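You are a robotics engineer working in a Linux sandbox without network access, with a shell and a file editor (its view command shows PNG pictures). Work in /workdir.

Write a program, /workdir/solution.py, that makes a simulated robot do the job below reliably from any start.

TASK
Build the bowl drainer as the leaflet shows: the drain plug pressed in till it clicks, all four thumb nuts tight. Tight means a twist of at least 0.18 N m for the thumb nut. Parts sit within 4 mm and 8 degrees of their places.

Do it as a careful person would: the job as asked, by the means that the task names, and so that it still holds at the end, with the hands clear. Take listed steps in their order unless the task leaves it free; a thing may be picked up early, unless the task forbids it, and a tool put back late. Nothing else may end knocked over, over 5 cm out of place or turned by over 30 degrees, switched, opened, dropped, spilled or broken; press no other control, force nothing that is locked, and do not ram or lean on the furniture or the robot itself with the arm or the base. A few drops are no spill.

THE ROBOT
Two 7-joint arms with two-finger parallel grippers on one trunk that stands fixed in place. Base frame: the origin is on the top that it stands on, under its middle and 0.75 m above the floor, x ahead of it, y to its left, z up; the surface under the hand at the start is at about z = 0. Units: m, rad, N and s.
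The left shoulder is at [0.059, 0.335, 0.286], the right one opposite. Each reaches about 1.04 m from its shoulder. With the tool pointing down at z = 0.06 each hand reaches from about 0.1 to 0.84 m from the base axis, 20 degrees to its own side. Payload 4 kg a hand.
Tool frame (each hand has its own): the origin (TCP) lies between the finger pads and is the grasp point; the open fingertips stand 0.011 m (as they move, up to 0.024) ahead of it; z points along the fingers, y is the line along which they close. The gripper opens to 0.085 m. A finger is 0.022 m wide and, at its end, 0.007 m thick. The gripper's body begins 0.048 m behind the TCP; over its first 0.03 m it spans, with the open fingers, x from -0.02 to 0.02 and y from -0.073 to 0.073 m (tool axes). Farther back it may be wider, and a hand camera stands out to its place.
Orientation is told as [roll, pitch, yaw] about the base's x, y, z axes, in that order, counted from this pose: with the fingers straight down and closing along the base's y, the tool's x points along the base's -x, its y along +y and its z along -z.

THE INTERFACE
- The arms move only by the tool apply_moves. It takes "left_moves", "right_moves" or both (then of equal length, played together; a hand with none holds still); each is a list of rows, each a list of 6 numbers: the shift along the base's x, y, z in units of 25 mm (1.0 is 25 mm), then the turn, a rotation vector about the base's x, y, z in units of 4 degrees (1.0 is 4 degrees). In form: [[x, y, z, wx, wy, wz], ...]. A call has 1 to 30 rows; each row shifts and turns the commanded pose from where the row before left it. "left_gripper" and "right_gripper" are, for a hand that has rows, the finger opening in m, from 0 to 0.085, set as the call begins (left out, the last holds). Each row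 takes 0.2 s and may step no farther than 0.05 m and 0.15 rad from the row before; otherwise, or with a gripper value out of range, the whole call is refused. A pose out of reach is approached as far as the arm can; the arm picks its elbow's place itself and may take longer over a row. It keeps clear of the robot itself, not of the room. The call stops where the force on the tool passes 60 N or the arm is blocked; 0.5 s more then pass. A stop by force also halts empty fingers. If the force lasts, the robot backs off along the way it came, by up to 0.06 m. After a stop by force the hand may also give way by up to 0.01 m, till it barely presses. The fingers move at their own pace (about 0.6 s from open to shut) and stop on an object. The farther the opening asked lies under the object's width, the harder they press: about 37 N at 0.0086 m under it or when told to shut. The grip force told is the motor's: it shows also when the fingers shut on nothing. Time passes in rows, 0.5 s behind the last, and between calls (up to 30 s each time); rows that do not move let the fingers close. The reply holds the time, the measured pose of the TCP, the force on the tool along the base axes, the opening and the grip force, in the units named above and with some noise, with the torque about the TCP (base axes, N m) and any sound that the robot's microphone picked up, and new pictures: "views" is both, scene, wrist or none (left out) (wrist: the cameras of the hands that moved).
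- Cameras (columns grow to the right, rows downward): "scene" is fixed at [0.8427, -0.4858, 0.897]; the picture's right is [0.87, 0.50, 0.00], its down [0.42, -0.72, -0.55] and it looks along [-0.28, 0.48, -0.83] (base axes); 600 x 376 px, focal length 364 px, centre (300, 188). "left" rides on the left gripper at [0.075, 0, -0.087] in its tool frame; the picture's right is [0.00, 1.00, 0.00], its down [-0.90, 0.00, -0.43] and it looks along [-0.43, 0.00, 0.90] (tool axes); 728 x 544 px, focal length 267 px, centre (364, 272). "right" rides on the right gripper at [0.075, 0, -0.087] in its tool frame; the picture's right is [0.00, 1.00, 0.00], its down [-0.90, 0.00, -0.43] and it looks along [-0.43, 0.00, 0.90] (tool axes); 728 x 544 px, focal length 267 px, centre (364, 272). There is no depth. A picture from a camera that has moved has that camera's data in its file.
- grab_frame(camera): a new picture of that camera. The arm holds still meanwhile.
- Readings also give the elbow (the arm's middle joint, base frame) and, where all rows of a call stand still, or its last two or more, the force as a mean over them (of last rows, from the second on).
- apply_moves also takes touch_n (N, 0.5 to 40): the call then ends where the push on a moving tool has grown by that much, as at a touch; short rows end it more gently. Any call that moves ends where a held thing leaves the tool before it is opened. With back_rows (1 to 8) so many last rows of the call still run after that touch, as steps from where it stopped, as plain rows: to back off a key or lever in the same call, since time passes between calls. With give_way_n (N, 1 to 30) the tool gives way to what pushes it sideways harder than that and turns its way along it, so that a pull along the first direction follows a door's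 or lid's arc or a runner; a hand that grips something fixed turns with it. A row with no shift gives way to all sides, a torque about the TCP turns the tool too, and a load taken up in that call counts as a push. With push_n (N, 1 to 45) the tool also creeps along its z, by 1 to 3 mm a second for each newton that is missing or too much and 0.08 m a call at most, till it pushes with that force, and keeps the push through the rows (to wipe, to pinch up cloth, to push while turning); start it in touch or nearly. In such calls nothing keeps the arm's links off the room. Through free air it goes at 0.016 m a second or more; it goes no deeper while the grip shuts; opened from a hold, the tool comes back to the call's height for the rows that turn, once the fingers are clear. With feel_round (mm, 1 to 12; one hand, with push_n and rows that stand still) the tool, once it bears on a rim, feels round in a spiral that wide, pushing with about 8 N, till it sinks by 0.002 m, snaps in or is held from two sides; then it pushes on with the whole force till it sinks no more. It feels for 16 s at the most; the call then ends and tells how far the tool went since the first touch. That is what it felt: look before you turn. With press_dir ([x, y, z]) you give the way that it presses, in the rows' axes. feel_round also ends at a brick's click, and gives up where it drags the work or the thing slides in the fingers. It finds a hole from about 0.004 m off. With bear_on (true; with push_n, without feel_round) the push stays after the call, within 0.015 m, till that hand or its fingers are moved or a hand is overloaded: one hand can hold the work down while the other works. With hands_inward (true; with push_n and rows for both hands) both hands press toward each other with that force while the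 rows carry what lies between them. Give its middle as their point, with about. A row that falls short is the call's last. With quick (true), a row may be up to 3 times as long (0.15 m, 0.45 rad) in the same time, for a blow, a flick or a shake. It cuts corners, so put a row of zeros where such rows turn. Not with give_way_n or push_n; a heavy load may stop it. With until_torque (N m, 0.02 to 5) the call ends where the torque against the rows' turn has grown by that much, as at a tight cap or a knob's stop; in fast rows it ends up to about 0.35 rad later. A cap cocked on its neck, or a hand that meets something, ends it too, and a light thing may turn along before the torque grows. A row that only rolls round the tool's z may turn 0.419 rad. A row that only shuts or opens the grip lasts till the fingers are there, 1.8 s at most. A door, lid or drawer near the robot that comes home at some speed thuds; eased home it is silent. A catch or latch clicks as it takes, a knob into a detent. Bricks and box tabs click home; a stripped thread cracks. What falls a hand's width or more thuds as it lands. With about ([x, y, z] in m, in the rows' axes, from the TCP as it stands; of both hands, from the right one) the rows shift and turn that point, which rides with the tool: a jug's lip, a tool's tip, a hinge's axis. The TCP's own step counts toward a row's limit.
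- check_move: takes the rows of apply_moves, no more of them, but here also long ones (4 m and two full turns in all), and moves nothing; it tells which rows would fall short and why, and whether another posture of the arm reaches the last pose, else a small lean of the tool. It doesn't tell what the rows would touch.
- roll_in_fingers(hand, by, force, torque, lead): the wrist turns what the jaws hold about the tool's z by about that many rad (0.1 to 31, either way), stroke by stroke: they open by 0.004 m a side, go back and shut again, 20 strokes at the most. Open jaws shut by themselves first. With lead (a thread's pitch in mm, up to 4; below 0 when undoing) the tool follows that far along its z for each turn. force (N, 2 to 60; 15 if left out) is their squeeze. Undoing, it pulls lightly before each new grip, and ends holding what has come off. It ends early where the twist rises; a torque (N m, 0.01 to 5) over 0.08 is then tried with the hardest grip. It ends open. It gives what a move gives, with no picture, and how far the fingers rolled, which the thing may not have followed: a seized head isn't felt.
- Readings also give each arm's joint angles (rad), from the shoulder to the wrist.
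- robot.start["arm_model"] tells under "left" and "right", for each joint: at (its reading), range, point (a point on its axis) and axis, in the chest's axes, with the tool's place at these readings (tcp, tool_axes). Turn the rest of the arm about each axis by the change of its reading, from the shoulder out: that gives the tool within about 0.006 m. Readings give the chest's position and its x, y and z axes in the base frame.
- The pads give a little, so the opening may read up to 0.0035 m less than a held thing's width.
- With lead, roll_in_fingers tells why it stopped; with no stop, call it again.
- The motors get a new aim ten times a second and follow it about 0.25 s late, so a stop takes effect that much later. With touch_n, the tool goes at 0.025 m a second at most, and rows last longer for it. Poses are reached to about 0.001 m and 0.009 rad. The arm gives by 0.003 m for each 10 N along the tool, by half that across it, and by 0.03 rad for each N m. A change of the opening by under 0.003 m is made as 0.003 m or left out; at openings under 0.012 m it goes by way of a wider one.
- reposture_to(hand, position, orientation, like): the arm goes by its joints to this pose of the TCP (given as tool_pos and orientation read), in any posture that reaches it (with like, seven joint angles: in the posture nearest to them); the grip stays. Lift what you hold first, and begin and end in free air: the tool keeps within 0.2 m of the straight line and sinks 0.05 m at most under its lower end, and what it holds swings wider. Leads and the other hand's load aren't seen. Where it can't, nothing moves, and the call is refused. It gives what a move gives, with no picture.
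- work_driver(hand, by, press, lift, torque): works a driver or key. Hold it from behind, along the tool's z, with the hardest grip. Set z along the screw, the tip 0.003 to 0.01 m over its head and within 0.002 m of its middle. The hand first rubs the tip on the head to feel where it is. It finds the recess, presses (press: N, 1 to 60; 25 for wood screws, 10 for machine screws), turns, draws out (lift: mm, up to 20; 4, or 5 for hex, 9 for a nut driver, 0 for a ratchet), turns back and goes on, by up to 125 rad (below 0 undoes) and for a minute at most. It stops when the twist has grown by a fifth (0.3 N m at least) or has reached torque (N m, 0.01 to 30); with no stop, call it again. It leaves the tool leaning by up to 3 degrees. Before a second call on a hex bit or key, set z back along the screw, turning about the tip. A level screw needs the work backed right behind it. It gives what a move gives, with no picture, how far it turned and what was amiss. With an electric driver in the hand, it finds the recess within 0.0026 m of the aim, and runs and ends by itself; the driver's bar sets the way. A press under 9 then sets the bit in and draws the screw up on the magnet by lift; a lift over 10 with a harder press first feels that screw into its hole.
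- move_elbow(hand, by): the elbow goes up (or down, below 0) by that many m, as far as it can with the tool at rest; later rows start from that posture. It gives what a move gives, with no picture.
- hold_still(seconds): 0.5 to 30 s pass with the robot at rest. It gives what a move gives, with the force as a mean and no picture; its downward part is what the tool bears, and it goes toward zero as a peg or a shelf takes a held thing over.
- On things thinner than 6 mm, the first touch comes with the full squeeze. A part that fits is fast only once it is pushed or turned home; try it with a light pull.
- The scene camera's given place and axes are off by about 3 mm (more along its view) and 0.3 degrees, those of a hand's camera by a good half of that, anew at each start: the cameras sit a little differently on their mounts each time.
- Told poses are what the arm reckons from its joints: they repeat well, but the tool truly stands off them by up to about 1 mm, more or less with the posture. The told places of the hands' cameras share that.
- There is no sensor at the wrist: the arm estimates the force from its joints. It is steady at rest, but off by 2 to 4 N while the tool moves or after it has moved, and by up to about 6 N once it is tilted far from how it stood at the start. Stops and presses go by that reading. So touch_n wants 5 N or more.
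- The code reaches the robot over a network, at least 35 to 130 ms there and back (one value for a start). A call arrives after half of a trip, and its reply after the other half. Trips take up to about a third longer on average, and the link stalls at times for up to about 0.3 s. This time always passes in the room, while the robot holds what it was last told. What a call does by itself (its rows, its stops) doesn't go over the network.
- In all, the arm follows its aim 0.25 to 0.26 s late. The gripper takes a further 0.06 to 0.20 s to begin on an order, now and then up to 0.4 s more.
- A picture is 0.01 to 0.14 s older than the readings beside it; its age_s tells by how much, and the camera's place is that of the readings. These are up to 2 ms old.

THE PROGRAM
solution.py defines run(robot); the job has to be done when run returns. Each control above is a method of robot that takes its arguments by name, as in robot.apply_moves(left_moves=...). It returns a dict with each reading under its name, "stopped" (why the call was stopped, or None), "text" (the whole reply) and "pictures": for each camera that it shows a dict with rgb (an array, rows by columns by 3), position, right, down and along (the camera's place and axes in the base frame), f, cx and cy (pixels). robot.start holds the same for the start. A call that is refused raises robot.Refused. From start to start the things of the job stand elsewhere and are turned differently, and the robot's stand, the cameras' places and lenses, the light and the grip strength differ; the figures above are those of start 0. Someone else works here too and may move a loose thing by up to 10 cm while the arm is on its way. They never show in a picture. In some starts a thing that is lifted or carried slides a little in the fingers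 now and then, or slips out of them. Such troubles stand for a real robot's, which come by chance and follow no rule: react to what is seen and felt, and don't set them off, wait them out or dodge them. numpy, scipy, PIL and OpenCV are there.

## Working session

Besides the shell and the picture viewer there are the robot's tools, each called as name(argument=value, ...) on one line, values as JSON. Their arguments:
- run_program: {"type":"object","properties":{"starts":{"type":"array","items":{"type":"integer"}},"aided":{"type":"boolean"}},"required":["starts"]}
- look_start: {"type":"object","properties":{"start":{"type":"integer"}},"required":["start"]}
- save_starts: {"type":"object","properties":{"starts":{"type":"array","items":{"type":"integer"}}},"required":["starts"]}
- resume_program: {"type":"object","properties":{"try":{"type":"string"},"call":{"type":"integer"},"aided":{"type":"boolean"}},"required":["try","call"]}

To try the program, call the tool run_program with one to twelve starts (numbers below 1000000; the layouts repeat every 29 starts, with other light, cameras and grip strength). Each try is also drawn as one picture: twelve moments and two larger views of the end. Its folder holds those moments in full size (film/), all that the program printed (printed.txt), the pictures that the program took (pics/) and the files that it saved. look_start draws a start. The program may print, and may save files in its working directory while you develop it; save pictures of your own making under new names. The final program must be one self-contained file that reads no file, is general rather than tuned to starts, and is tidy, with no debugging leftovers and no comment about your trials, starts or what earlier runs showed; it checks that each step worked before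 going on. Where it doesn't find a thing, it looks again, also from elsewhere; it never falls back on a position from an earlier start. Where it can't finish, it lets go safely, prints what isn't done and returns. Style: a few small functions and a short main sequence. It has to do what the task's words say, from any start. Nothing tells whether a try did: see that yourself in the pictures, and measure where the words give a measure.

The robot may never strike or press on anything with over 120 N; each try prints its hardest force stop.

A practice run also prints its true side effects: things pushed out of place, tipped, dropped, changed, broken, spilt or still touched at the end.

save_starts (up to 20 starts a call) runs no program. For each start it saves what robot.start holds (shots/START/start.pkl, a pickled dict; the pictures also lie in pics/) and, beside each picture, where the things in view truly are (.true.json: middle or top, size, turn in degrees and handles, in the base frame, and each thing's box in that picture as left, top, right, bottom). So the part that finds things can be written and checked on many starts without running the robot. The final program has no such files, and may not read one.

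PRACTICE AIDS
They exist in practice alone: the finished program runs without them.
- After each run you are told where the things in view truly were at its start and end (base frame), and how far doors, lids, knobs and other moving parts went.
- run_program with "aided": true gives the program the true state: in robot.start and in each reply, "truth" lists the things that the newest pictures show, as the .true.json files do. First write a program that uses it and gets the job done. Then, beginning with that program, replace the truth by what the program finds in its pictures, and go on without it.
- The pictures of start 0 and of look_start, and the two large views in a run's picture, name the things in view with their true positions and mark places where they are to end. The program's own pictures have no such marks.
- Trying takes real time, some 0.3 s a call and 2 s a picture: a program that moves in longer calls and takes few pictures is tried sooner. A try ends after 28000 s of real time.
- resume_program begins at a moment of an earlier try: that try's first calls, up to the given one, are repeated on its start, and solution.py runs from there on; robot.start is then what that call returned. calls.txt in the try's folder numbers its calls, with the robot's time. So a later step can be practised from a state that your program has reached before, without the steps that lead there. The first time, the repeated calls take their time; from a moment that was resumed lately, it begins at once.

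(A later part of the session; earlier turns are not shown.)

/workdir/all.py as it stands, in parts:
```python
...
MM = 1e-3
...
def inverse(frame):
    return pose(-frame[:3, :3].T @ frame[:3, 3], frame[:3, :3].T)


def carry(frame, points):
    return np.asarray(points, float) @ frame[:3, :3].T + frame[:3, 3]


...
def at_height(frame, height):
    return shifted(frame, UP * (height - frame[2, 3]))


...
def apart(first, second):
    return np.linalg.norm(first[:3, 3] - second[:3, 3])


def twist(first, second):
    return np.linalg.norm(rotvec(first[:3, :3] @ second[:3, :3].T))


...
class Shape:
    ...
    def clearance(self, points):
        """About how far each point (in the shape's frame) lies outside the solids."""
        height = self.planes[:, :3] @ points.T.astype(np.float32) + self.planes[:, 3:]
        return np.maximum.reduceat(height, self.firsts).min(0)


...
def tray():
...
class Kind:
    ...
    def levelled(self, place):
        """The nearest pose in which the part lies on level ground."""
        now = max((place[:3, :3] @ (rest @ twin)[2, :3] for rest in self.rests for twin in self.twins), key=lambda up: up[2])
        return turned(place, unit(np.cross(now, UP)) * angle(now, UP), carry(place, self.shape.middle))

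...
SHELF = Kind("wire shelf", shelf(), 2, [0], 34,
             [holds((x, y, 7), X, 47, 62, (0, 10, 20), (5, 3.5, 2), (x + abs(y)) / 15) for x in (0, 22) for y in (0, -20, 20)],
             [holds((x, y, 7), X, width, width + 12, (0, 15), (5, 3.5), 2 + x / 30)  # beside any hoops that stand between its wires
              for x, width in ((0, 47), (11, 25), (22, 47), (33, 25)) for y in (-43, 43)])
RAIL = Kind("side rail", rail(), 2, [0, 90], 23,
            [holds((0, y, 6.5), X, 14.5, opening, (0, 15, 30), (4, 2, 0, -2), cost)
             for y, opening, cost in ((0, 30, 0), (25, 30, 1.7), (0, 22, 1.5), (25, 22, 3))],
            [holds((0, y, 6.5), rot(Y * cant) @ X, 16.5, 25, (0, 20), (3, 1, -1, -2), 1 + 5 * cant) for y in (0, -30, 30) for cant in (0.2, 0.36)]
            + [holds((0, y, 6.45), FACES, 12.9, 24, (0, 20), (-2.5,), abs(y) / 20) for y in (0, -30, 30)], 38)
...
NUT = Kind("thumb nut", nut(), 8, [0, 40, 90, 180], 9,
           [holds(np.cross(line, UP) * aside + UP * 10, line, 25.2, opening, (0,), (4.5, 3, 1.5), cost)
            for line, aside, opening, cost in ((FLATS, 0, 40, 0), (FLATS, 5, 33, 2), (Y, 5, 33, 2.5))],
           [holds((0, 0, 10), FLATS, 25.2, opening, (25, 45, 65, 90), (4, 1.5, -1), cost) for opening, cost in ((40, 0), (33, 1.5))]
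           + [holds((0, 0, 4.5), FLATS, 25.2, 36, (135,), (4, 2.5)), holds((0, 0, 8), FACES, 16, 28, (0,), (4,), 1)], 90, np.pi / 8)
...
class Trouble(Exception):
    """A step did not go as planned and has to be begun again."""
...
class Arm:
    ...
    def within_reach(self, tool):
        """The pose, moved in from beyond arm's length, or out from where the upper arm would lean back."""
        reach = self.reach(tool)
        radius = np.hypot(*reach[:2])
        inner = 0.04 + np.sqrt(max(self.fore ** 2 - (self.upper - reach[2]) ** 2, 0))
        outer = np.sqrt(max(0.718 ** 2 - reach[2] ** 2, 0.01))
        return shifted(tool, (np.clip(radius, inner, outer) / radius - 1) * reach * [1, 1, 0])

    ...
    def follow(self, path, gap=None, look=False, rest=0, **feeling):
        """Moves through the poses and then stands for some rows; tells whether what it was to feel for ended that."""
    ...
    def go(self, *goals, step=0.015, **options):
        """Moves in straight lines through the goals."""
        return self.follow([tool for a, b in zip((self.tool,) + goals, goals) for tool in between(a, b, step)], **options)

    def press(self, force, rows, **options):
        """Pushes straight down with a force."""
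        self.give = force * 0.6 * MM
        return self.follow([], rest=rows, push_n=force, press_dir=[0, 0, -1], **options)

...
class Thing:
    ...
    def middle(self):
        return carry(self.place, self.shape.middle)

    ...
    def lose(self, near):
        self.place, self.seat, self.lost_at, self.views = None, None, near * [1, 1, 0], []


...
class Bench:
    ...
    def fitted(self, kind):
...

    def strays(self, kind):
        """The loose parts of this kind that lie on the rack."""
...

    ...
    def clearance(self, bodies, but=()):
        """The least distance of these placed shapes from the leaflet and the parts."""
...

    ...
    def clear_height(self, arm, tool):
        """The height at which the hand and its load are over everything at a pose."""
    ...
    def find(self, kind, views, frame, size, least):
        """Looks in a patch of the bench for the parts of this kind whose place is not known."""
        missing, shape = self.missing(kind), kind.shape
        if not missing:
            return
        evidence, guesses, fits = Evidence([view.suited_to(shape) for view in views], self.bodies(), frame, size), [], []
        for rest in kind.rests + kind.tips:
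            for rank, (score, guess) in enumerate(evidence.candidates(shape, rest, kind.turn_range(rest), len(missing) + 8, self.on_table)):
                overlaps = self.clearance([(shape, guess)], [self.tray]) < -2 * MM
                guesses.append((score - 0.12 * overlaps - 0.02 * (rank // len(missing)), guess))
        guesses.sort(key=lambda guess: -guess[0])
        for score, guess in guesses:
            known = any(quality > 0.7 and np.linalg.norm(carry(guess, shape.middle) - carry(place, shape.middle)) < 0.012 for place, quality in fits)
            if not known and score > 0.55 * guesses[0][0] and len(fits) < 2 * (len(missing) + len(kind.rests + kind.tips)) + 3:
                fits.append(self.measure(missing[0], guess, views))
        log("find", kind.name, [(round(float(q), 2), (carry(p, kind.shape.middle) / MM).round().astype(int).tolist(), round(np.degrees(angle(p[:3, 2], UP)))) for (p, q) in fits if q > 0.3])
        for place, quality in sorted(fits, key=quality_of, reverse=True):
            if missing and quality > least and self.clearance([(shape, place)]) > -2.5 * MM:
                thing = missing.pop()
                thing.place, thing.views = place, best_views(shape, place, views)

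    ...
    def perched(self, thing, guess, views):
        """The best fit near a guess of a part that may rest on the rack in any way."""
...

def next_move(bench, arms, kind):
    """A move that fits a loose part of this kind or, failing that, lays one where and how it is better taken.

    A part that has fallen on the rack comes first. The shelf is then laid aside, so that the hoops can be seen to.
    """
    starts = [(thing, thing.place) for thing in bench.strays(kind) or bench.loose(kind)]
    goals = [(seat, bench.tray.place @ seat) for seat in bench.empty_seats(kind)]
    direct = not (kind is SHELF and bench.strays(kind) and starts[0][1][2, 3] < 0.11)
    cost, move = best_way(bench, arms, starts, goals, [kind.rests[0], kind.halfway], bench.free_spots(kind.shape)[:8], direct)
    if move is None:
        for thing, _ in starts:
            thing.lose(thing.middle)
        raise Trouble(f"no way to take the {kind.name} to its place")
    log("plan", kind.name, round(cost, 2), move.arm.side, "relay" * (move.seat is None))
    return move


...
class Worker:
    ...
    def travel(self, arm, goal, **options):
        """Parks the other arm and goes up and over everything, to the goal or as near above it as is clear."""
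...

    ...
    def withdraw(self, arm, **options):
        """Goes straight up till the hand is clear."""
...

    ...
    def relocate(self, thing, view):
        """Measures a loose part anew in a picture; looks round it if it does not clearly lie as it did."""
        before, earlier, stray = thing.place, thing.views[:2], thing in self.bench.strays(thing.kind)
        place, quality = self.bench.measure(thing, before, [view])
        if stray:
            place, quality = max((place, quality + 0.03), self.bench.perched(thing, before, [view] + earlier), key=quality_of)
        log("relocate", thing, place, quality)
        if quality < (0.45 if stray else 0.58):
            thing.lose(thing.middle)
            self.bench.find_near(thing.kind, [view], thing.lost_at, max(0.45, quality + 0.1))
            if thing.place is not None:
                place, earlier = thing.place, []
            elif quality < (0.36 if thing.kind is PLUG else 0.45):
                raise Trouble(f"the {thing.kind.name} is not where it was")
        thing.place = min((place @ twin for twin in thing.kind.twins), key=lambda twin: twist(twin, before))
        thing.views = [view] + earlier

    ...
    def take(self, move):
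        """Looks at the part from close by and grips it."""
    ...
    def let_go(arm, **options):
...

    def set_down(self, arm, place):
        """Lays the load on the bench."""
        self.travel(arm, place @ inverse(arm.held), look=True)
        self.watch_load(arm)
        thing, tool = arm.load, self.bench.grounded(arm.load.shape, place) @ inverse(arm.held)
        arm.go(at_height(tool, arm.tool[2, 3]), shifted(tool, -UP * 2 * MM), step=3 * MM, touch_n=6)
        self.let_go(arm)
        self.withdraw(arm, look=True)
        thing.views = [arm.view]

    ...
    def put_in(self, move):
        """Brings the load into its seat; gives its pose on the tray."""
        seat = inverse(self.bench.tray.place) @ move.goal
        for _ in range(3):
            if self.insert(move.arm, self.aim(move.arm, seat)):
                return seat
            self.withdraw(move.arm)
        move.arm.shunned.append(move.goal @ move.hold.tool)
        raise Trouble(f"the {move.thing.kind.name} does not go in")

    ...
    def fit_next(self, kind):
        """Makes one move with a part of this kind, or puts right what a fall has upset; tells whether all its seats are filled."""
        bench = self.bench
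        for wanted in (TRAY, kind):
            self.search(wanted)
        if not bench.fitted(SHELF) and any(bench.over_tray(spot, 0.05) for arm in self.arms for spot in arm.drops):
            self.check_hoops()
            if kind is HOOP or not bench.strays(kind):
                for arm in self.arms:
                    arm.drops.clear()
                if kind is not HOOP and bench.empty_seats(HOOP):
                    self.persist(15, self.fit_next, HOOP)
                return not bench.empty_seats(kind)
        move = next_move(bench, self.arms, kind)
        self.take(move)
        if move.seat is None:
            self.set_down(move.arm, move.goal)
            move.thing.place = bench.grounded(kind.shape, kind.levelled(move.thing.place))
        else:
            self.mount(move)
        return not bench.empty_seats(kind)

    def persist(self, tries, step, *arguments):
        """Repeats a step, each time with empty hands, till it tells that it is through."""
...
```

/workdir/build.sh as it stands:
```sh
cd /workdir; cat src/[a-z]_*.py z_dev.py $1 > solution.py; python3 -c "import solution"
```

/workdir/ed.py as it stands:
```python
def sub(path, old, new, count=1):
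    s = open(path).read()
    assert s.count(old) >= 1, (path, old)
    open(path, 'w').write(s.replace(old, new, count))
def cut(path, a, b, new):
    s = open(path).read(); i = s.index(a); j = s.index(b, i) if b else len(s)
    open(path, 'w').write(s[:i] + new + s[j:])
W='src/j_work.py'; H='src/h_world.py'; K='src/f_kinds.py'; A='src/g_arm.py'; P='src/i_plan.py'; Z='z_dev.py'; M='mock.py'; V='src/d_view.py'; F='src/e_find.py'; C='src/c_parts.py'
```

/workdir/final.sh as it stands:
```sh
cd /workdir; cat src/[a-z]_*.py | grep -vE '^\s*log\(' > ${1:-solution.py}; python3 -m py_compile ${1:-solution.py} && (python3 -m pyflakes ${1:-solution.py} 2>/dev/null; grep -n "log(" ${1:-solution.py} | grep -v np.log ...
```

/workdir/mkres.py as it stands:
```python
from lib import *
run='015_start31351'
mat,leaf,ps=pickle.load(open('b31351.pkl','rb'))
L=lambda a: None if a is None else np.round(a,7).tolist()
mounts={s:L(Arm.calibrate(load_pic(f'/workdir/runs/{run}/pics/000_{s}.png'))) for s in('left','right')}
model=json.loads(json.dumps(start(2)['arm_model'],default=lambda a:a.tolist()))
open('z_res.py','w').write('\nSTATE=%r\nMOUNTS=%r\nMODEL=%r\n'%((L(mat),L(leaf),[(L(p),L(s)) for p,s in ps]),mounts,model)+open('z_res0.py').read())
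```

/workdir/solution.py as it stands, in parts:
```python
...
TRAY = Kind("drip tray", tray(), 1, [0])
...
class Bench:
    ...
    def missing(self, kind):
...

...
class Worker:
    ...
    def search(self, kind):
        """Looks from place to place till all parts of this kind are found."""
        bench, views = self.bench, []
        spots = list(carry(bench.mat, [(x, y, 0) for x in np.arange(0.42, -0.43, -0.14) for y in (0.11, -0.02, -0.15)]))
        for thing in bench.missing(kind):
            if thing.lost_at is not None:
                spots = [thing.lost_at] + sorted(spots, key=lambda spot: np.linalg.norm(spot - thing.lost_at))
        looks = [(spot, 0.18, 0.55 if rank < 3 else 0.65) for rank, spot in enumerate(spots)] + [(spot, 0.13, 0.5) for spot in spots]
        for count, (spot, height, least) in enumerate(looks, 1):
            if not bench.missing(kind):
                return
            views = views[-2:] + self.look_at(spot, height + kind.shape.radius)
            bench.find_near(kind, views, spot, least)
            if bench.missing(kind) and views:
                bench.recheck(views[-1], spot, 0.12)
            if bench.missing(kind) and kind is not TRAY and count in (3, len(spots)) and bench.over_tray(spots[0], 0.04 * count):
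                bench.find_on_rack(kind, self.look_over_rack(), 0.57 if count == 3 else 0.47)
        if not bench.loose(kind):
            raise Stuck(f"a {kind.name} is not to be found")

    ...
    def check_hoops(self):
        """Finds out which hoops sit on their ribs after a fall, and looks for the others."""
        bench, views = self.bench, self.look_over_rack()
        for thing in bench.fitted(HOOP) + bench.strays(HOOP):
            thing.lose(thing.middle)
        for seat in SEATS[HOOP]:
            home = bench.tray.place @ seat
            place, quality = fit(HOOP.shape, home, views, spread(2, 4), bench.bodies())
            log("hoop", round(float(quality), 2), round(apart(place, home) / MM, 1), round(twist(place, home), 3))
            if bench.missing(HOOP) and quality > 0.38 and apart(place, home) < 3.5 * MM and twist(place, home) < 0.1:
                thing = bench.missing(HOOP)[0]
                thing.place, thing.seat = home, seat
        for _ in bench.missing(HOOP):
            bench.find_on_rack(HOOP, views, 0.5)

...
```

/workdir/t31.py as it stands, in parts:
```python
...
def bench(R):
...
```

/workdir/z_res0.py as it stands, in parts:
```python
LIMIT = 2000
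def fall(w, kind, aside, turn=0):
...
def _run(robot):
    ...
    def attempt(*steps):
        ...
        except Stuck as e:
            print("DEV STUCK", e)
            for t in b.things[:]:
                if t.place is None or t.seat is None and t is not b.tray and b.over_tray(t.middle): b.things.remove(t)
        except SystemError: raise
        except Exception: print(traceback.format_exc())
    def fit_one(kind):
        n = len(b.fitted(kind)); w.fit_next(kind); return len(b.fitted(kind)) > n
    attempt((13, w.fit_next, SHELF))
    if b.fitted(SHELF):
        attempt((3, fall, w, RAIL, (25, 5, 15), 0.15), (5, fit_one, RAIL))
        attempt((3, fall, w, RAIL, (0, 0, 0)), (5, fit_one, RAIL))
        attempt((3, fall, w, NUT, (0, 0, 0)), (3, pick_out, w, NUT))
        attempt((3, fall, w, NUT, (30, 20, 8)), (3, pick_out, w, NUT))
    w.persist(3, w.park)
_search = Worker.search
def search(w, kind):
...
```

```bash
cd /workdir && cat > e72.py <<'EOF'
from ed import *
sub(W,'''            place, quality = max((place, quality + 0.03), self.bench.perched(thing, before, [view] + earlier), key=quality_of)
''','''            too_low = carry(place, thing.shape.middle)[2] < thing.middle[2] - 0.015
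            place, quality = max((place, quality + 0.03 - too_low), self.bench.perched(thing, before, [view] + earlier), key=quality_of)
''')
sub(W,'''    def set_down(self, arm, place):''','''    def lift_out(self, arm):
        """Lifts the load slowly off the rack; lets go if it is caught there."""
        kind, height = arm.load.kind, max(self.bench.clear_height(arm, arm.tool), arm.tool[2, 3]) + 5 * MM
        if arm.go(arm.within_reach(at_height(arm.tool, height)), step=5 * MM, touch_n=15):
            self.let_go(arm)
            self.withdraw(arm)
            raise Trouble(f"the {kind.name} is caught on the rack")

    def set_down(self, arm, place):''')
sub(W,'''        seat = inverse(self.bench.tray.place) @ move.goal
        for _ in range(3):''','''        seat = inverse(self.bench.tray.place) @ move.goal
        if on_thread(move.thing, move.start, move.goal):
            move.arm.press(6, 5)
            return seat
        for _ in range(3):''')
sub(W,'''        move = next_move(bench, self.arms, kind)
        self.take(move)
''','''        move, from_rack = next_move(bench, self.arms, kind), bench.strays(kind)
        self.take(move)
        if from_rack and not on_thread(move.thing, move.start, move.goal):
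            self.lift_out(move.arm)
''')
sub(P,'''def next_move(bench, arms, kind):''','''def on_thread(thing, place, goal):
    """Whether this is a nut that has fallen onto the stud of a seat; it is then tightened there."""
    return thing.kind is NUT and apart(place, goal) < 0.012


def next_move(bench, arms, kind):''')
sub(P,'''    direct = not''','''    goals = [(seat, goal) for seat, goal in goals if on_thread(*starts[0], goal)] or goals
    direct = not''')
sub(H,'''            if missing and quality > least and self.clearance([(shape, place)]) > -2.5 * MM:''','''            mimicked = kind is RAIL and carry(inverse(self.mat), place[:3, 3])[1] > 0.15  # by the strip between mat and leaflet
            if missing and quality > least + 0.12 * mimicked and self.clearance([(shape, place)]) > -2.5 * MM:''')
s=open('z_res0.py').read()
s=s.replace('LIMIT = 2000','LIMIT = 760')
i=s.index('    attempt((13, w.fit_next, SHELF))');j=s.index('    w.persist(3, w.park)')
s=s[:i]+'''    def shelf_in():
        w.search(SHELF)
        if b.strays(SHELF): return True
        move = next_move(b, w.arms, SHELF); w.take(move); arm = move.arm
        place = min((b.tray.place @ np.array(FALLEN) @ t for t in SHELF.twins), key=lambda p: twist(p, move.goal))
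        place = at_height(SHELF.levelled(place), 0.088); tool = place @ inverse(arm.held)
        w.travel(arm, tool); arm.go(tool, step=6 * MM, touch_n=9)
        thing, arm.load = arm.load, None
        arm.follow([], gap=arm.grip + 0.014, rest=4); arm.go(at_height(arm.tool, 0.21))
        thing.lose(arm.tool[:3, 3]); arm.drops[:] = [thing.lost_at]
        return True
    attempt((3, shelf_in), (13, w.fit_next, SHELF))
    if b.fitted(SHELF):
        attempt((3, fit_one, RAIL), (3, fall, w, NUT, (0, 0, 0)), (3, fit_one, NUT))
'''+s[j:]
open('z_res0.py','w').write(s)
s=open('mkres.py').read()
s=s.replace("+open('z_res0.py').read())","+'FALLEN=%r\\n'%L((lambda q: inverse(q[0][0])@q[1][0])(pickle.load(open('b31351b.pkl','rb'))))+open('z_res0.py').read())")
open('mkres.py','w').write(s)
EOF
python3 e72.py && python3 mkres.py && sh build.sh z_res.py && X=z_res.py timeout 150 python3 -u mock.py 2 > v/r2.txt 2>&1; grep -vE "^#|   load|   tray|   found" v/r2.txt | cut -c1-200 | head -70
```

```text
   plan wire shelf 1.26 right 
   relocate wire shelf q0.88 d[0.1 0.  0. ] r[ 0.  0. -0.] err [0.1 0.  0. ] tilt 0/0
** HIT load-thing
===== wire shelf real 2 call 13
   find wire shelf []
   find wire shelf []
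   find wire shelf [(0.55, [460, -76, 79], 14)]
   hoop 0.42 1.0 0.06
   hoop 0.44 0.7 0.055
   hoop 0.64 1.7 0.02
   plan wire shelf 3.49 right relay
   relocate wire shelf q0.66 d[-0.5 -0.1 -1.1] r[-0.2  1.1  0. ] err [0.1 0.3 0.2] tilt 15/15
===== wire shelf real 45 call 36
   hoop 0.63 0.7 0.011
   hoop 0.62 1.7 0.004
   hoop 0.63 1.1 0.023
===== wire shelf real 48 call 42
   plan wire shelf 0.04 right 
   relocate wire shelf q0.90 d[-0.  -0.   0.2] r[-0. -0.  0.] err [-0.1  0.1  0.2] tilt 0/0
   lowered d[-0.1  0.  -0.1] r[-0.  0.  0.] F [0 0 0] M [0 0 0] gap 46.7 j7 -0.53
   pressed d[-0.1  0.  -0.1] r[-0.  0.  0.] F [0 0 0] M [0 0 0] gap 46.7 j7 -0.53
   inspect wire shelf q0.71 d[-0.1 -0.1 -0.3] r[ 0.  -0.1 -0. ] err [-0.1  0.  -0. ] tilt 0/0
DEV DONE
===== side rail real 51 call 54
   plan side rail 0.75 left 
   relocate side rail q0.89 d[-0.   0.1 -0.1] r[-0. -0. -0.] err [-0.   0.1 -0.1] tilt 0/0
   lowered d[ 0.   0.  -0.1] r[-0. -0. -0.] F [0 0 0] M [0 0 0] gap 14.3 j7 -0.64
   pressed d[ 0.   0.  -0.6] r[-0. -0. -0.] F [0 0 0] M [0 0 0] gap 14.3 j7 -0.64
   inspect side rail q0.66 d[-0.8 -0.7 -1.8] r[-0.1  1.1 -0. ] err [-0.5 -0.  -1.6] tilt 1/0
===== fall thumb nut (0, 0, 0) real 55 call 69
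   plan thumb nut 0.01 left 
   relocate thumb nut q0.92 d[-0.2  0.1 -0.3] r[-0. -0.  0.] err [-0.2  0.1 -0.3] tilt 0/0
===== thumb nut real 58 call 77
   find thumb nut [(0.47, [519, -73, 20], 0), (0.47, [519, -72, 20], 0), (0.5, [523, -81, 24], 90), (0.7, [522, -85, 24], 90), (0.44, [523, -70, 24], 90)]
Once more, as no way to take the thumb nut to its place.
===== thumb nut real 88 call 79
   find thumb nut [(0.9, [442, -138, 17], 77), (0.41, [439, -33, 24], 90), (0.61, [439, -83, 24], 90)]
   find thumb nut [(0.52, [486, -32, 18], 66)]
   find thumb nut [(0.47, [486, -137, 17], 82)]
   rack thumb nut 0 [(0.88, [70, -64, 166], 1), (0.87, [70, -64, 166], 1), (0.87, [70, -64, 166], 1), (0.87, [71, -64, 165], 0)]
   plan thumb nut 0.02 right 
   relocate thumb nut q0.94 d[-0.5 -0.  -1.3] r[ 0.8 -0.4  0.9] err [-0.6 -0.3 -1. ] tilt 0/0
   stroke d[ 0.1  0.2 -0.5] r[-0.5  0.2 -0. ] F [0 0 0] M [0 0 0] gap 24.1 j7 -2.60
   stroke d[-0.  0. -5.] r[0. 0. 0.] F [0 0 0] M [0 0 0] gap 38.0 j7 -2.60
   inspect thumb nut q0.89 d[ 0.7  0.9 -2.2] r[ 0.5 -0.2  0.2] err [ 0.5  0.9 -1.6] tilt 1/0
DEV DONE
END real 113 in calls 17 calls 109 pics 32
RESULT 2 sim 357 real 113 unseated ['side rail', 'thumb nut', 'thumb nut', 'thumb nut'] hits Counter({'load-thing(touch)': 1, 'dropped wire shelf 59': 1, 'dropped thumb nut 27': 1})
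```

resume_program(try="015_start31351", call=186, aided=true)

```text
start 31351: the program ran to its end; ended at 894 s after 88 calls; force stops 0; side effects: none; picture: runs/018_start31351/film.png
truly, at the start (base frame, m): drip tray middle [0.462, -0.05, 0.021], turned 90.0 degrees; wire hoop middle [0.417, 0.155, 0.04], turned 86.0 degrees; wire hoop middle [0.417, 0.205, 0.04], turned 90.0 degrees; wire hoop middle [0.417, 0.255, 0.04], turned 94.0 degrees; rack leg middle [0.572, -0.383, 0.013], turned -85.0 degrees; rack leg middle [0.622, -0.383, 0.013], turned -85.0 degrees; rack leg middle [0.594, -0.178, 0.013], turned -85.0 degrees; rack leg middle [0.642, -0.178, 0.013], turned -85.0 degrees; wire shelf middle [0.429, -0.407, 0.012], turned 64.0 degrees; side rail middle [0.594, 0.02, 0.013], turned 178.0 degrees; side rail middle [0.642, 0.02, 0.013], turned -178.0 degrees; spoon holder middle [0.694, 0.325, 0.039], turned 95.0 degrees; cross divider middle [0.6, 0.271, 0.048], turned -74.0 degrees; drain plug middle [0.6, 0.347, 0.017], turned -19.0 degrees; thumb nut middle [0.49, 0.197, 0.014], turned -13.0 degrees; thumb nut middle [0.57, 0.399, 0.009], turned -98.0 degrees
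truly, at the end (base frame, m): drip tray middle [0.466, -0.05, 0.021], turned 91.0 degrees; wire hoop middle [0.466, -0.085, 0.046], turned 91.0 degrees; wire hoop middle [0.467, -0.137, 0.046], turned 91.0 degrees; wire hoop middle [0.465, -0.033, 0.046], turned -90.0 degrees; rack leg middle [0.532, -0.189, 0.089], turned 91.0 degrees; rack leg middle [0.528, 0.021, 0.089], turned -91.0 degrees; rack leg middle [0.401, 0.019, 0.089], turned -89.0 degrees; wire shelf middle [0.467, -0.085, 0.138], turned 91.0 degrees; side rail middle [0.594, 0.02, 0.013], turned 178.0 degrees; side rail middle [0.464, 0.02, 0.151], turned -88.0 degrees; spoon holder middle [0.429, 0.072, 0.047], turned 1.0 degrees; cross divider middle [0.429, 0.071, 0.058], turned -89.0 degrees; drain plug middle [0.509, 0.073, 0.027], turned -6.0 degrees; thumb nut middle [0.49, 0.197, 0.014], turned -13.0 degrees; thumb nut middle [0.57, 0.399, 0.009], turned -98.0 degrees; thumb nut middle [0.528, 0.021, 0.165], turned 87.0 degrees
7, -0.41, 1.01, 0.26, 1.48, 1.8] sw18 lee135
   rack thumb nut 0 [(0.75, [70, -64, 170], 3), (0.75, [70, -64, 170], 3), (0.74, [70, -64, 170], 3), (0.74, [70, -64, 170], 3)]
   plan thumb nut 0.02 right 
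#77 t735.8 [8.5+8.0s] apply {'right_moves': 17, 'right_gripper': 0.085}   @ p[529, 22, 200] q[0.68, 0.78, 0.09, 1.04, -0.08, 1.37, -0.16] sw-2 lee125
#78 t737.0 [0.0+2.2s] apply {'right_moves': 3, 'views': 'wrist'}   @ p[529, 21, 192] q[0.66, 0.78, 0.09, 1.06, -0.09, 1.34, -0.14] sw-2 lee124
   relocate thumb nut q0.75 d[ 0.9 -0.3  0.3] r[-0.7 -4.1 -1.7] err [  38.6 -176.5  156.6] tilt 2/0
#79 t739.1 [0.8+1.6s] apply {'right_moves': 1, 'right_gripper': 0.04}   @ p[528, 21, 193] q[0.72, 0.73, 0.12, 1.15, -0.05, 1.25, -0.2] sw-3 lee129
#80 t740.1 [0.0+0.9s] apply {'right_moves': 2, 'touch_n': 9}   @ p[528, 21, 191] q[0.71, 0.74, 0.12, 1.15, -0.06, 1.25, -0.21] sw-3 lee128
#81 t741.3 [0.0+1.9s] apply {'right_moves': 1, 'right_gripper': 0.0162}   @ p[528, 21, 192] q[0.71, 0.74, 0.12, 1.15, -0.06, 1.25, -0.21] sw-3 lee128
#82 t742.9 [0.0+3.7s] apply {'right_moves': 5, 'push_n': 6}   @ p[528, 21, 192] q[0.71, 0.74, 0.12, 1.15, -0.06, 1.25, -0.21] sw-3 lee128
#83 t747.5 [0.0+13.4s] apply {'right_moves': 20}   @ p[530, 21, 191] q[0.92, 0.81, 0.63, 1.12, -0.46, 1.36, -2.34] sw-26 lee126
   stroke d[ 0.7  0.1 -1.2] r[ 0.1  1.2 -0. ] F [-1.4 -1.9  6.2] M [  80. -490.  220.] gap 24.8 j7 -2.33
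#84 t748.9 [0.0+2.5s] apply {'right_moves': 1, 'right_gripper': 0.0358}   @ p[530, 21, 191] q[0.92, 0.81, 0.63, 1.11, -0.46, 1.37, -2.34] sw-26 lee126
#85 t749.7 [0.0+0.7s] apply {'right_moves': 1}   @ p[530, 20, 192] q[0.93, 0.8, 0.64, 1.13, -0.46, 1.35, -2.33] sw-26 lee127
#86 t750.5 [0.0+0.7s] apply {'right_moves': 1}   @ p[528, 21, 192] q[0.94, 0.8, 0.64, 1.14, -0.45, 1.34, -2.34] sw-26 lee128
#87 t822.1 [0.0+123.6s] roll_ {'hand': 'right', 'by': 16, 'force': 20, 'torque': 0.26, 'lead': 1.0}  fingers rolled: 16.005 | strokes: 6 @ p[528, 22, 191] q[0.92, 0.78, 0.57, 1.16, -0.39, 1.3, -2.67] sw-23 lee128
   stroke d[-1.   0.7 -1.3] r[-0.1 -0.8  0. ] F [ 0.1 -0.3 -1. ] M [-100. -240.   80.] gap 38.1 j7 -2.67
#88 t893.9 [0.0+152.4s] roll_ {'hand': 'right', 'by': 16, 'force': 20, 'torque': 0.26, 'lead': 1.0}  fingers rolled: 15.882 | strokes: 6 @ p[526, 20, 188] q[0.93, 0.78, 0.59, 1.16, -0.4, 1.3, -2.84] sw-24 lee128
   stroke d[-3.2 -0.8 -4.2] r[-0.6 -0.7  0. ] F [-0.9 -2.2 -1.7] M [ 170. -290.  140.] gap 38.1 j7 -2.84
DEV: out of time
END real 787 in calls 638 calls 88 pics 26
```

```bash
cd /workdir; sed 's/ q\[.*//' runs/018_start31351/printed.txt | cut -c1-200 | sed -n 2,100p
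```

```text
#1 t472.8 [0.1+3.3s] apply {'right_moves': 3, 'right_gripper': 0.085}   @ p[443, -84, 236]
#2 t474.1 [0.0+12.1s] apply {'right_moves': 3, 'views': 'wrist'}   @ p[443, -84, 237]
   find wire shelf []
#3 t486.5 [11.2+12.9s] apply {'right_moves': 3, 'right_gripper': 0.085}   @ p[386, -50, 236]
#4 t487.7 [0.0+2.7s] apply {'right_moves': 3, 'views': 'wrist'}   @ p[386, -50, 236]
   find wire shelf []
#5 t499.3 [9.9+10.2s] apply {'right_moves': 5, 'right_gripper': 0.085}   @ p[516, -50, 235]
#6 t500.5 [0.0+2.7s] apply {'right_moves': 3, 'views': 'wrist'}   @ p[516, -50, 237]
   find wire shelf []
#7 t518.9 [17.3+15.0s] apply {'right_moves': 4, 'right_gripper': 0.085}   @ p[477, -150, 276]
#8 t520.1 [0.0+2.7s] apply {'right_moves': 3, 'views': 'wrist'}   @ p[477, -149, 276]
#9 t521.9 [0.1+2.2s] apply {'right_moves': 4, 'right_gripper': 0.085}   @ p[426, -70, 276]
#10 t523.1 [0.0+2.7s] apply {'right_moves': 3, 'views': 'wrist'}   @ p[426, -70, 276]
#11 t524.5 [0.1+1.7s] apply {'right_moves': 4, 'right_gripper': 0.085}   @ p[474, 30, 277]
#12 t525.8 [0.0+2.7s] apply {'right_moves': 3, 'views': 'wrist'}   @ p[474, 31, 276]
   rack wire shelf 0 [(0.71, [-34, 0, 140], 0), (0.71, [-34, 0, 140], 0), (0.71, [-34, 0, 140], 0), (0.55, [-34, 17, 140], 0)]
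===== wire shelf real 121 call 12
#13 t539.0 [11.3+9.7s] apply {'right_moves': 6, 'right_gripper': 0.085}   @ p[477, -151, 277]
#14 t540.2 [0.0+2.6s] apply {'right_moves': 3, 'views': 'wrist'}   @ p[477, -149, 276]
#15 t541.8 [0.1+1.6s] apply {'right_moves': 4, 'right_gripper': 0.085}   @ p[425, -70, 277]
#16 t542.9 [0.0+2.3s] apply {'right_moves': 3, 'views': 'wrist'}   @ p[426, -70, 277]
#17 t544.5 [0.1+1.8s] apply {'right_moves': 4, 'right_gripper': 0.085}   @ p[474, 30, 277]
#18 t545.7 [0.0+2.3s] apply {'right_moves': 3, 'views': 'wrist'}   @ p[474, 30, 277]
   hoop 0.6 1.4 0.016
   hoop 0.53 3.5 0.069
   hoop 0.71 2.6 0.006
   rack wire hoop 0 [(0.59, [-37, 1, 44], 4), (0.59, [-37, 1, 44], 4), (0.54, [-37, 1, 43], 4), (0.53, [-37, 1, 43], 4)]
   rack wire hoop 0.3 [(0.59, [-37, 1, 44], 4), (0.59, [-37, 1, 44], 4), (0.54, [-37, 1, 43], 4), (0.53, [-37, 1, 43], 4)]
   rack wire hoop 0.6 [(0.59, [-37, 1, 44], 4), (0.59, [-37, 1, 44], 4), (0.54, [-37, 1, 43], 4), (0.53, [-37, 1, 43], 4)]
   plan wire shelf 0.05 right 
#19 t577.3 [65.4+22.2s] apply {'right_moves': 5, 'right_gripper': 0.085}   @ p[465, -85, 185]
#20 t578.5 [0.0+2.8s] apply {'right_moves': 3, 'views': 'wrist'}   @ p[466, -84, 184]
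   relocate wire shelf q0.72 d[ 0.4  0.2 -0.1] r[ 0.  -0.1 -0. ] err [-0.1  0.7  1.8] tilt 1/0
#21 t581.0 [1.2+2.5s] apply {'right_moves': 1, 'right_gripper': 0.062}   @ p[466, -84, 184]
#22 t583.0 [0.0+2.1s] apply {'right_moves': 7, 'touch_n': 9}   @ p[466, -84, 158]
#23 t584.0 [0.0+1.7s] apply {'right_moves': 1, 'right_gripper': 0.038}   @ p[466, -84, 158]
#24 t587.0 [0.0+4.8s] apply {'right_moves': 12, 'touch_n': 15}   @ p[466, -84, 214]
#25 t588.1 [0.0+1.4s] apply {'right_moves': 2}   @ p[466, -85, 209]
#26 t589.0 [0.0+1.4s] move_ {'hand': 'right', 'by': 0.0149}   @ p[466, -85, 209]
#27 t590.2 [0.0+2.9s] apply {'right_moves': 3, 'views': 'wrist'}   @ p[466, -85, 207]
   load q0.63 d[ 0.2 -0.1  0.5] r[ 0.3 -0.1  0.1] err [-0.3  0.7  1.3] tilt 1/1
   load q0.63 d[ 0.2 -0.1  0.5] r[ 0.3 -0.1  0.1] err [-0.3  0.7  1.2] tilt 1/1
   tray drip tray q0.65 d[ 0.3 -0.2  0.3] r[0.  0.1 0.1] err [-0.6  0.5  0.7] tilt 0/0
#28 t591.5 [0.4+1.7s] apply {'right_moves': 2}   @ p[466, -85, 196]
#29 t595.6 [0.0+6.6s] apply {'right_moves': 15, 'touch_n': 7}   @ p[467, -85, 157]
   lowered d[ 0.6  0.2 -0.3] r[ 0.1 -0.2 -0.1] F [-1.8 -0.1  1.3] M [ -30. -500.  230.] gap 46.2 j7 -0.75
#30 t597.2 [0.0+4.1s] apply {'right_moves': 5, 'push_n': 15}   @ p[468, -85, 157]
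   pressed d[ 1.6  0.6 -0.3] r[ 0.1 -0.5 -0.1] F [-2.7 -1.7 13.7] M [ -40. -210.  190.] gap 46.2 j7 -0.76
#31 t599.4 [0.0+5.4s] apply {'right_moves': 2, 'right_gripper': 0.0572, 'views': 'wrist'}   @ p[468, -85, 158]
#32 t601.1 [0.0+2.8s] apply {'right_moves': 5, 'views': 'wrist'}   @ p[467, -86, 191]
   tray drip tray q0.63 d[ 0.1  0.5 -0.1] r[-0.1  0.  -0. ] err [-0.5  1.   0.5] tilt 0/0
   inspect wire shelf q0.64 d[ 0.8 -0.2  0. ] r[ 0.2 -0.7 -0.1] err [0.3 0.1 1.5] tilt 0/0
DEV DONE
===== side rail real 271 call 32
   plan side rail 1.12 left 
#33 t609.1 [2.5+8.0s] apply {'right_moves': 24}   @ p[409, -615, 360]
#34 t610.1 [0.0+1.4s] apply {'right_moves': 2}   @ p[408, -616, 360]
#35 t617.7 [0.2+6.5s] apply {'left_moves': 30, 'left_gripper': 0.085}   @ p[607, 108, 136]
#36 t619.3 [0.0+1.7s] apply {'left_moves': 5, 'left_gripper': 0.085}   @ p[641, 20, 135]
#37 t620.6 [0.0+1.6s] move_ {'hand': 'left', 'by': 0.0247}   @ p[641, 20, 136]
#38 t622.5 [0.0+12.0s] apply {'left_moves': 6, 'views': 'wrist'}   @ p[641, 21, 60]
   relocate side rail q0.75 d[0.1 0.2 0.2] r[0.  0.  0.1] err [-0.4  0.7 -1.3] tilt 0/0
#39 t624.0 [0.2+1.6s] apply {'left_moves': 1, 'left_gripper': 0.03}   @ p[641, 20, 60]
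#40 t626.0 [0.0+2.4s] apply {'left_moves': 7, 'touch_n': 9}   @ p[642, 21, 32]
#41 t627.2 [0.0+2.0s] apply {'left_moves': 1, 'left_gripper': 0.0055}   @ p[643, 21, 32]
#42 t630.8 [0.1+5.3s] apply {'left_moves': 14}   @ p[465, 20, 212]
#43 t632.0 [0.0+2.9s] apply {'left_moves': 3, 'views': 'wrist'}   @ p[465, 20, 211]
   load q0.55 d[ 0.1 -0.  -0. ] r[0.  0.2 0.1] err [ 0.2  0.  -1.5] tilt 0/1
   load q0.57 d[ 1.2 -0.  -2.9] r[0.1 2.2 0. ] err [1.1 0.  1.4] tilt 2/1
   tray drip tray q0.58 d[ 0.4  0.  -0.4] r[ 0.2  0.  -0. ] err [-0.   1.   0.1] tilt 0/0
#44 t633.2 [0.2+2.1s] apply {'left_moves': 2}   @ p[465, 20, 200]
#45 t636.1 [0.0+6.3s] apply {'left_moves': 11, 'touch_n': 7}   @ p[466, 20, 170]
   lowered d[ 0.4 -0.1 -1.2] r[-0.4 -0.3  0.3] F [0.8 1.3 3.5] M [-60. -30.  80.] gap 14.4 j7 -0.66
#46 t637.6 [0.0+4.5s] apply {'left_moves': 5, 'push_n': 15}   @ p[467, 19, 170]
   pressed d[ 1.2 -1.1 -1.5] r[-0.4 -0.4  0.2] F [-0.1  1.4 14.9] M [170. 190.  70.] gap 14.4 j7 -0.66
#47 t639.3 [0.0+6.9s] apply {'left_moves': 2, 'left_gripper': 0.0254, 'views': 'wrist'}   @ p[467, 19, 170]
#48 t640.8 [0.0+3.6s] apply {'left_moves': 4, 'views': 'wrist'}   @ p[466, 20, 190]
   tray drip tray q0.58 d[-0.2  0.3 -0.1] r[0.  0.1 0. ] err [-0.2  1.3 -0. ] tilt 0/0
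   inspect side rail q0.57 d[ 0.3 -0.8 -0.8] r[ 0.4 -0.7  0.4] err [-0.   0.3 -0.9] tilt 1/0
===== fall thumb nut (0, 0, 0) real 343 call 48
   plan thumb nut 0.01 left 
#49 t645.1 [1.4+3.6s] apply {'left_moves': 11, 'left_gripper': 0.085}   @ p[510, 387, 198]
#50 t647.5 [0.0+11.4s] apply {'left_moves': 9, 'views': 'wrist'}   @ p[509, 386, 48]
   relocate thumb nut q0.75 d[0.  0.7 0.5] r[ 0.   0.  -1.3] err [-60.3 -11.6   4.7] tilt 0/8
#51 t649.2 [0.4+1.4s] apply {'left_moves': 1, 'left_gripper': 0.04}   @ p[510, 387, 49]
#52 t650.7 [0.0+1.2s] apply {'left_moves': 4, 'touch_n': 9}   @ p[509, 387, 35]
#53 t651.6 [0.0+1.3s] apply {'left_moves': 1, 'left_gripper': 0.0162}   @ p[509, 387, 35]
#54 t655.9 [0.1+5.5s] apply {'left_moves': 18}   @ p[530, 21, 212]
#55 t657.1 [0.0+3.3s] apply {'left_moves': 3, 'views': 'wrist'}   @ p[529, 21, 214]
   load q0.71 d[-0.3  0.   0.2] r[0.2 0.1 0. ] err [  39.3 -175.9  177.8] tilt 0/0
   load q0.77 d[-1.9  0.1  2.7] r[0.3 0.8 0. ] err [  37.6 -175.3  175.3] tilt 0/0
   tray drip tray q0.64 d[-0.5 -0.5 -0.3] r[ 0.  -0.1  0. ] err [-0.8  0.7 -0.3] tilt 0/0
#56 t659.1 [0.1+1.9s] apply {'left_moves': 4, 'left_gripper': 0.0455}   @ p[529, 21, 213]
===== thumb nut real 375 call 56
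#57 t662.2 [0.1+2.4s] apply {'left_moves': 10, 'left_gripper': 0.085}   @ p[529, 65, 199]
#58 t663.8 [0.0+2.9s] apply {'left_moves': 5, 'views': 'wrist'}   @ p[529, 66, 134]
   find thumb nut [(0.37, [471, 122, 18], 90), (0.36, [471, 122, 18], 90), (0.36, [471, 122, 18], 90), (0.39, [472, 122, 18], 90)]
#59 t671.4 [6.4+5.2s] apply {'left_moves': 3, 'left_gripper': 0.085}   @ p[541, 134, 135]
#60 t672.6 [0.0+3.0s] apply {'left_moves': 3, 'views': 'wrist'}   @ p[542, 134, 112]
```

View /workdir/runs/018_start31351/film.png

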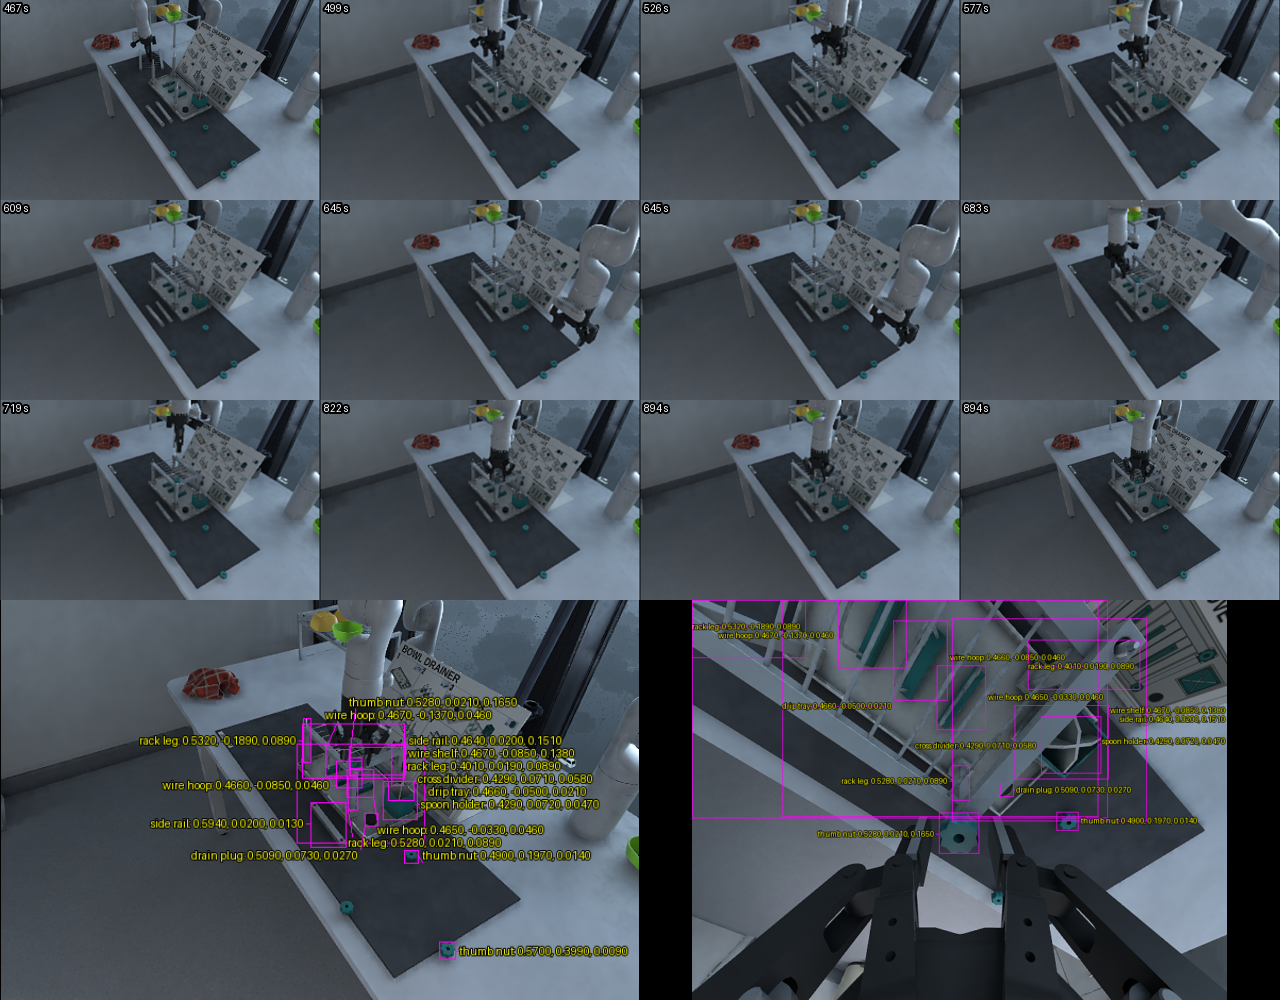

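```bash
cd /workdir && cat > e73.py <<'EOF'
from ed import *
sub(W,'apart(place, home) < 3.5 * MM and twist(place, home) < 0.1:','apart(place, home) < 5 * MM and twist(place, home) < 0.11:')
sub(W,'''        for thing in bench.missing(kind):
            if thing.lost_at is not None:
                spots = [thing.lost_at] + sorted(spots, key=lambda spot: np.linalg.norm(spot - thing.lost_at))
''','''        lost = [thing.lost_at for thing in bench.missing(kind) if thing.lost_at is not None]
        for near in lost:
            spots = [near] + sorted(spots, key=lambda spot: np.linalg.norm(spot - near))
''')
sub(W,'if bench.missing(kind) and kind is not TRAY and count in','if bench.missing(kind) and lost and count in')
sub(W,'"""Looks from place to place till all parts of this kind are found."""','"""Looks from place to place, and on the rack for a lost part, till all parts of this kind are found."""')
EOF
python3 e73.py && (X=z_res.py timeout 140 python3 -u mock.py 2 > v/r2.txt 2>&1 & T=drop,move timeout 140 python3 -u mock.py 9 > v/r9.txt 2>&1; wait); grep -E "RESULT|Trace|Error|DEV|Once|\*\*|hoop [0-9]" v/r2.txt v/r9.txt | cut -c1-200; tail -1 v/r9.txt | cut -c1-100; sh final.sh && cp solution.py final_0830.py && python3 -c "import solution" && grep -nE "open\(|pickle|truth|time\.|DEV" solution.py; grep -n "#" solution.py | cut -c1-170
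```

```text
v/r2.txt:** HIT load-thing
v/r2.txt:   hoop 0.42 1.0 0.06
v/r2.txt:   hoop 0.44 0.7 0.055
v/r2.txt:   hoop 0.64 1.7 0.02
v/r2.txt:   hoop 0.63 0.7 0.011
v/r2.txt:   hoop 0.62 1.7 0.004
v/r2.txt:   hoop 0.63 1.1 0.023
v/r2.txt:DEV DONE
v/r2.txt:Once more, as no way to take the thumb nut to its place.
v/r9.txt:   plan wire hoop 2.7 right 
v/r9.txt:** moved wire hoop [66.3 28.2  0. ]
v/r9.txt:** dropped wire hoop [610.6 113.2  15.8] -0.20978231796052904
v/r9.txt:Once more, as the wire hoop slipped out of the fingers.
v/r9.txt:** moved side rail [ 18.7 -92.1   0. ]
v/r9.txt:   plan wire hoop 3.23 left 
v/r9.txt:Once more, as the wire hoop lies otherwise than it seemed.
v/r9.txt:   plan wire hoop 2.03 left 
v/r9.txt:   plan wire hoop 6.2 left relay
v/r9.txt:   plan wire hoop 1.69 right 
v/r9.txt:   plan wire hoop 24.46 left relay
v/r9.txt:** moved thumb nut [-98.9  -8.9   0. ]
v/r9.txt:   plan wire hoop 8.43 left relay
v/r9.txt:** moved cross divider [ -8.2 -46.4   0. ]
v/r9.txt:   plan wire hoop 0.84 right 
v/r9.txt:** moved drain plug [-23.3  73.9   0. ]
v/r9.txt:Once more, as the drain plug lies otherwise than it seemed.
===== drain plug real 136 call 117
1814 solution.py
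17:# ---------------------------------------------------------------- poses
81:# ---------------------------------------------------------------- shapes (drawn in mm)
258:    shape.done().walls = shape.solids[1:]  # things may lie on its floor
306:    shape.worth[shape.colour == HOLE] *= 3  # where the hole shows tells best how the nut lies
314:# ---------------------------------------------------------------- seeing
317:SWELL = 0.5  # px by which blur and glare may make an outline look wider or narrower
516:# ---------------------------------------------------------------- finding things
601:# ---------------------------------------------------------------- the kinds of parts
679:HOOP.rests.append(HOOP.lying(96, np.pi / 2))  # on one end of its foot
691:DIVIDER.tips.append(shifted(DIVIDER.lying(15, 0), -UP * MAT))  # with two of its wings off the mat
701:             [holds((x, y, 7), X, width, width + 12, (0, 15), (5, 3.5), 2 + x / 30)  # beside any hoops that stand between its wires
708:RAIL.halfway = shifted(RAIL.halfway, UP * 5 * MM)  # let go on its edge with one finger on the mat, it tips onto its face
727:# ---------------------------------------------------------------- the arms
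732:HIGH = 0.36  # m: a hand at this height is over everything on the table
948:# ---------------------------------------------------------------- the bench and what lies on it
1117:        if but[0].kind is SHELF:  # a hoop may stand between its wires, in the way of the closing fingers
1262:            mimicked = kind is RAIL and carry(inverse(self.mat), place[:3, 3])[1] > 0.15  # by the strip between mat and leaflet
1328:# ---------------------------------------------------------------- planning
1406:# ---------------------------------------------------------------- the work
1408:LEAD = 1.0 * MM / (2 * np.pi)  # how far a nut sinks for each rad
1409:TIGHT = 0.26  # N m
1609:            if thing.kind not in (LEG, HOLDER):  # those are as wide when they lie the other way round
```

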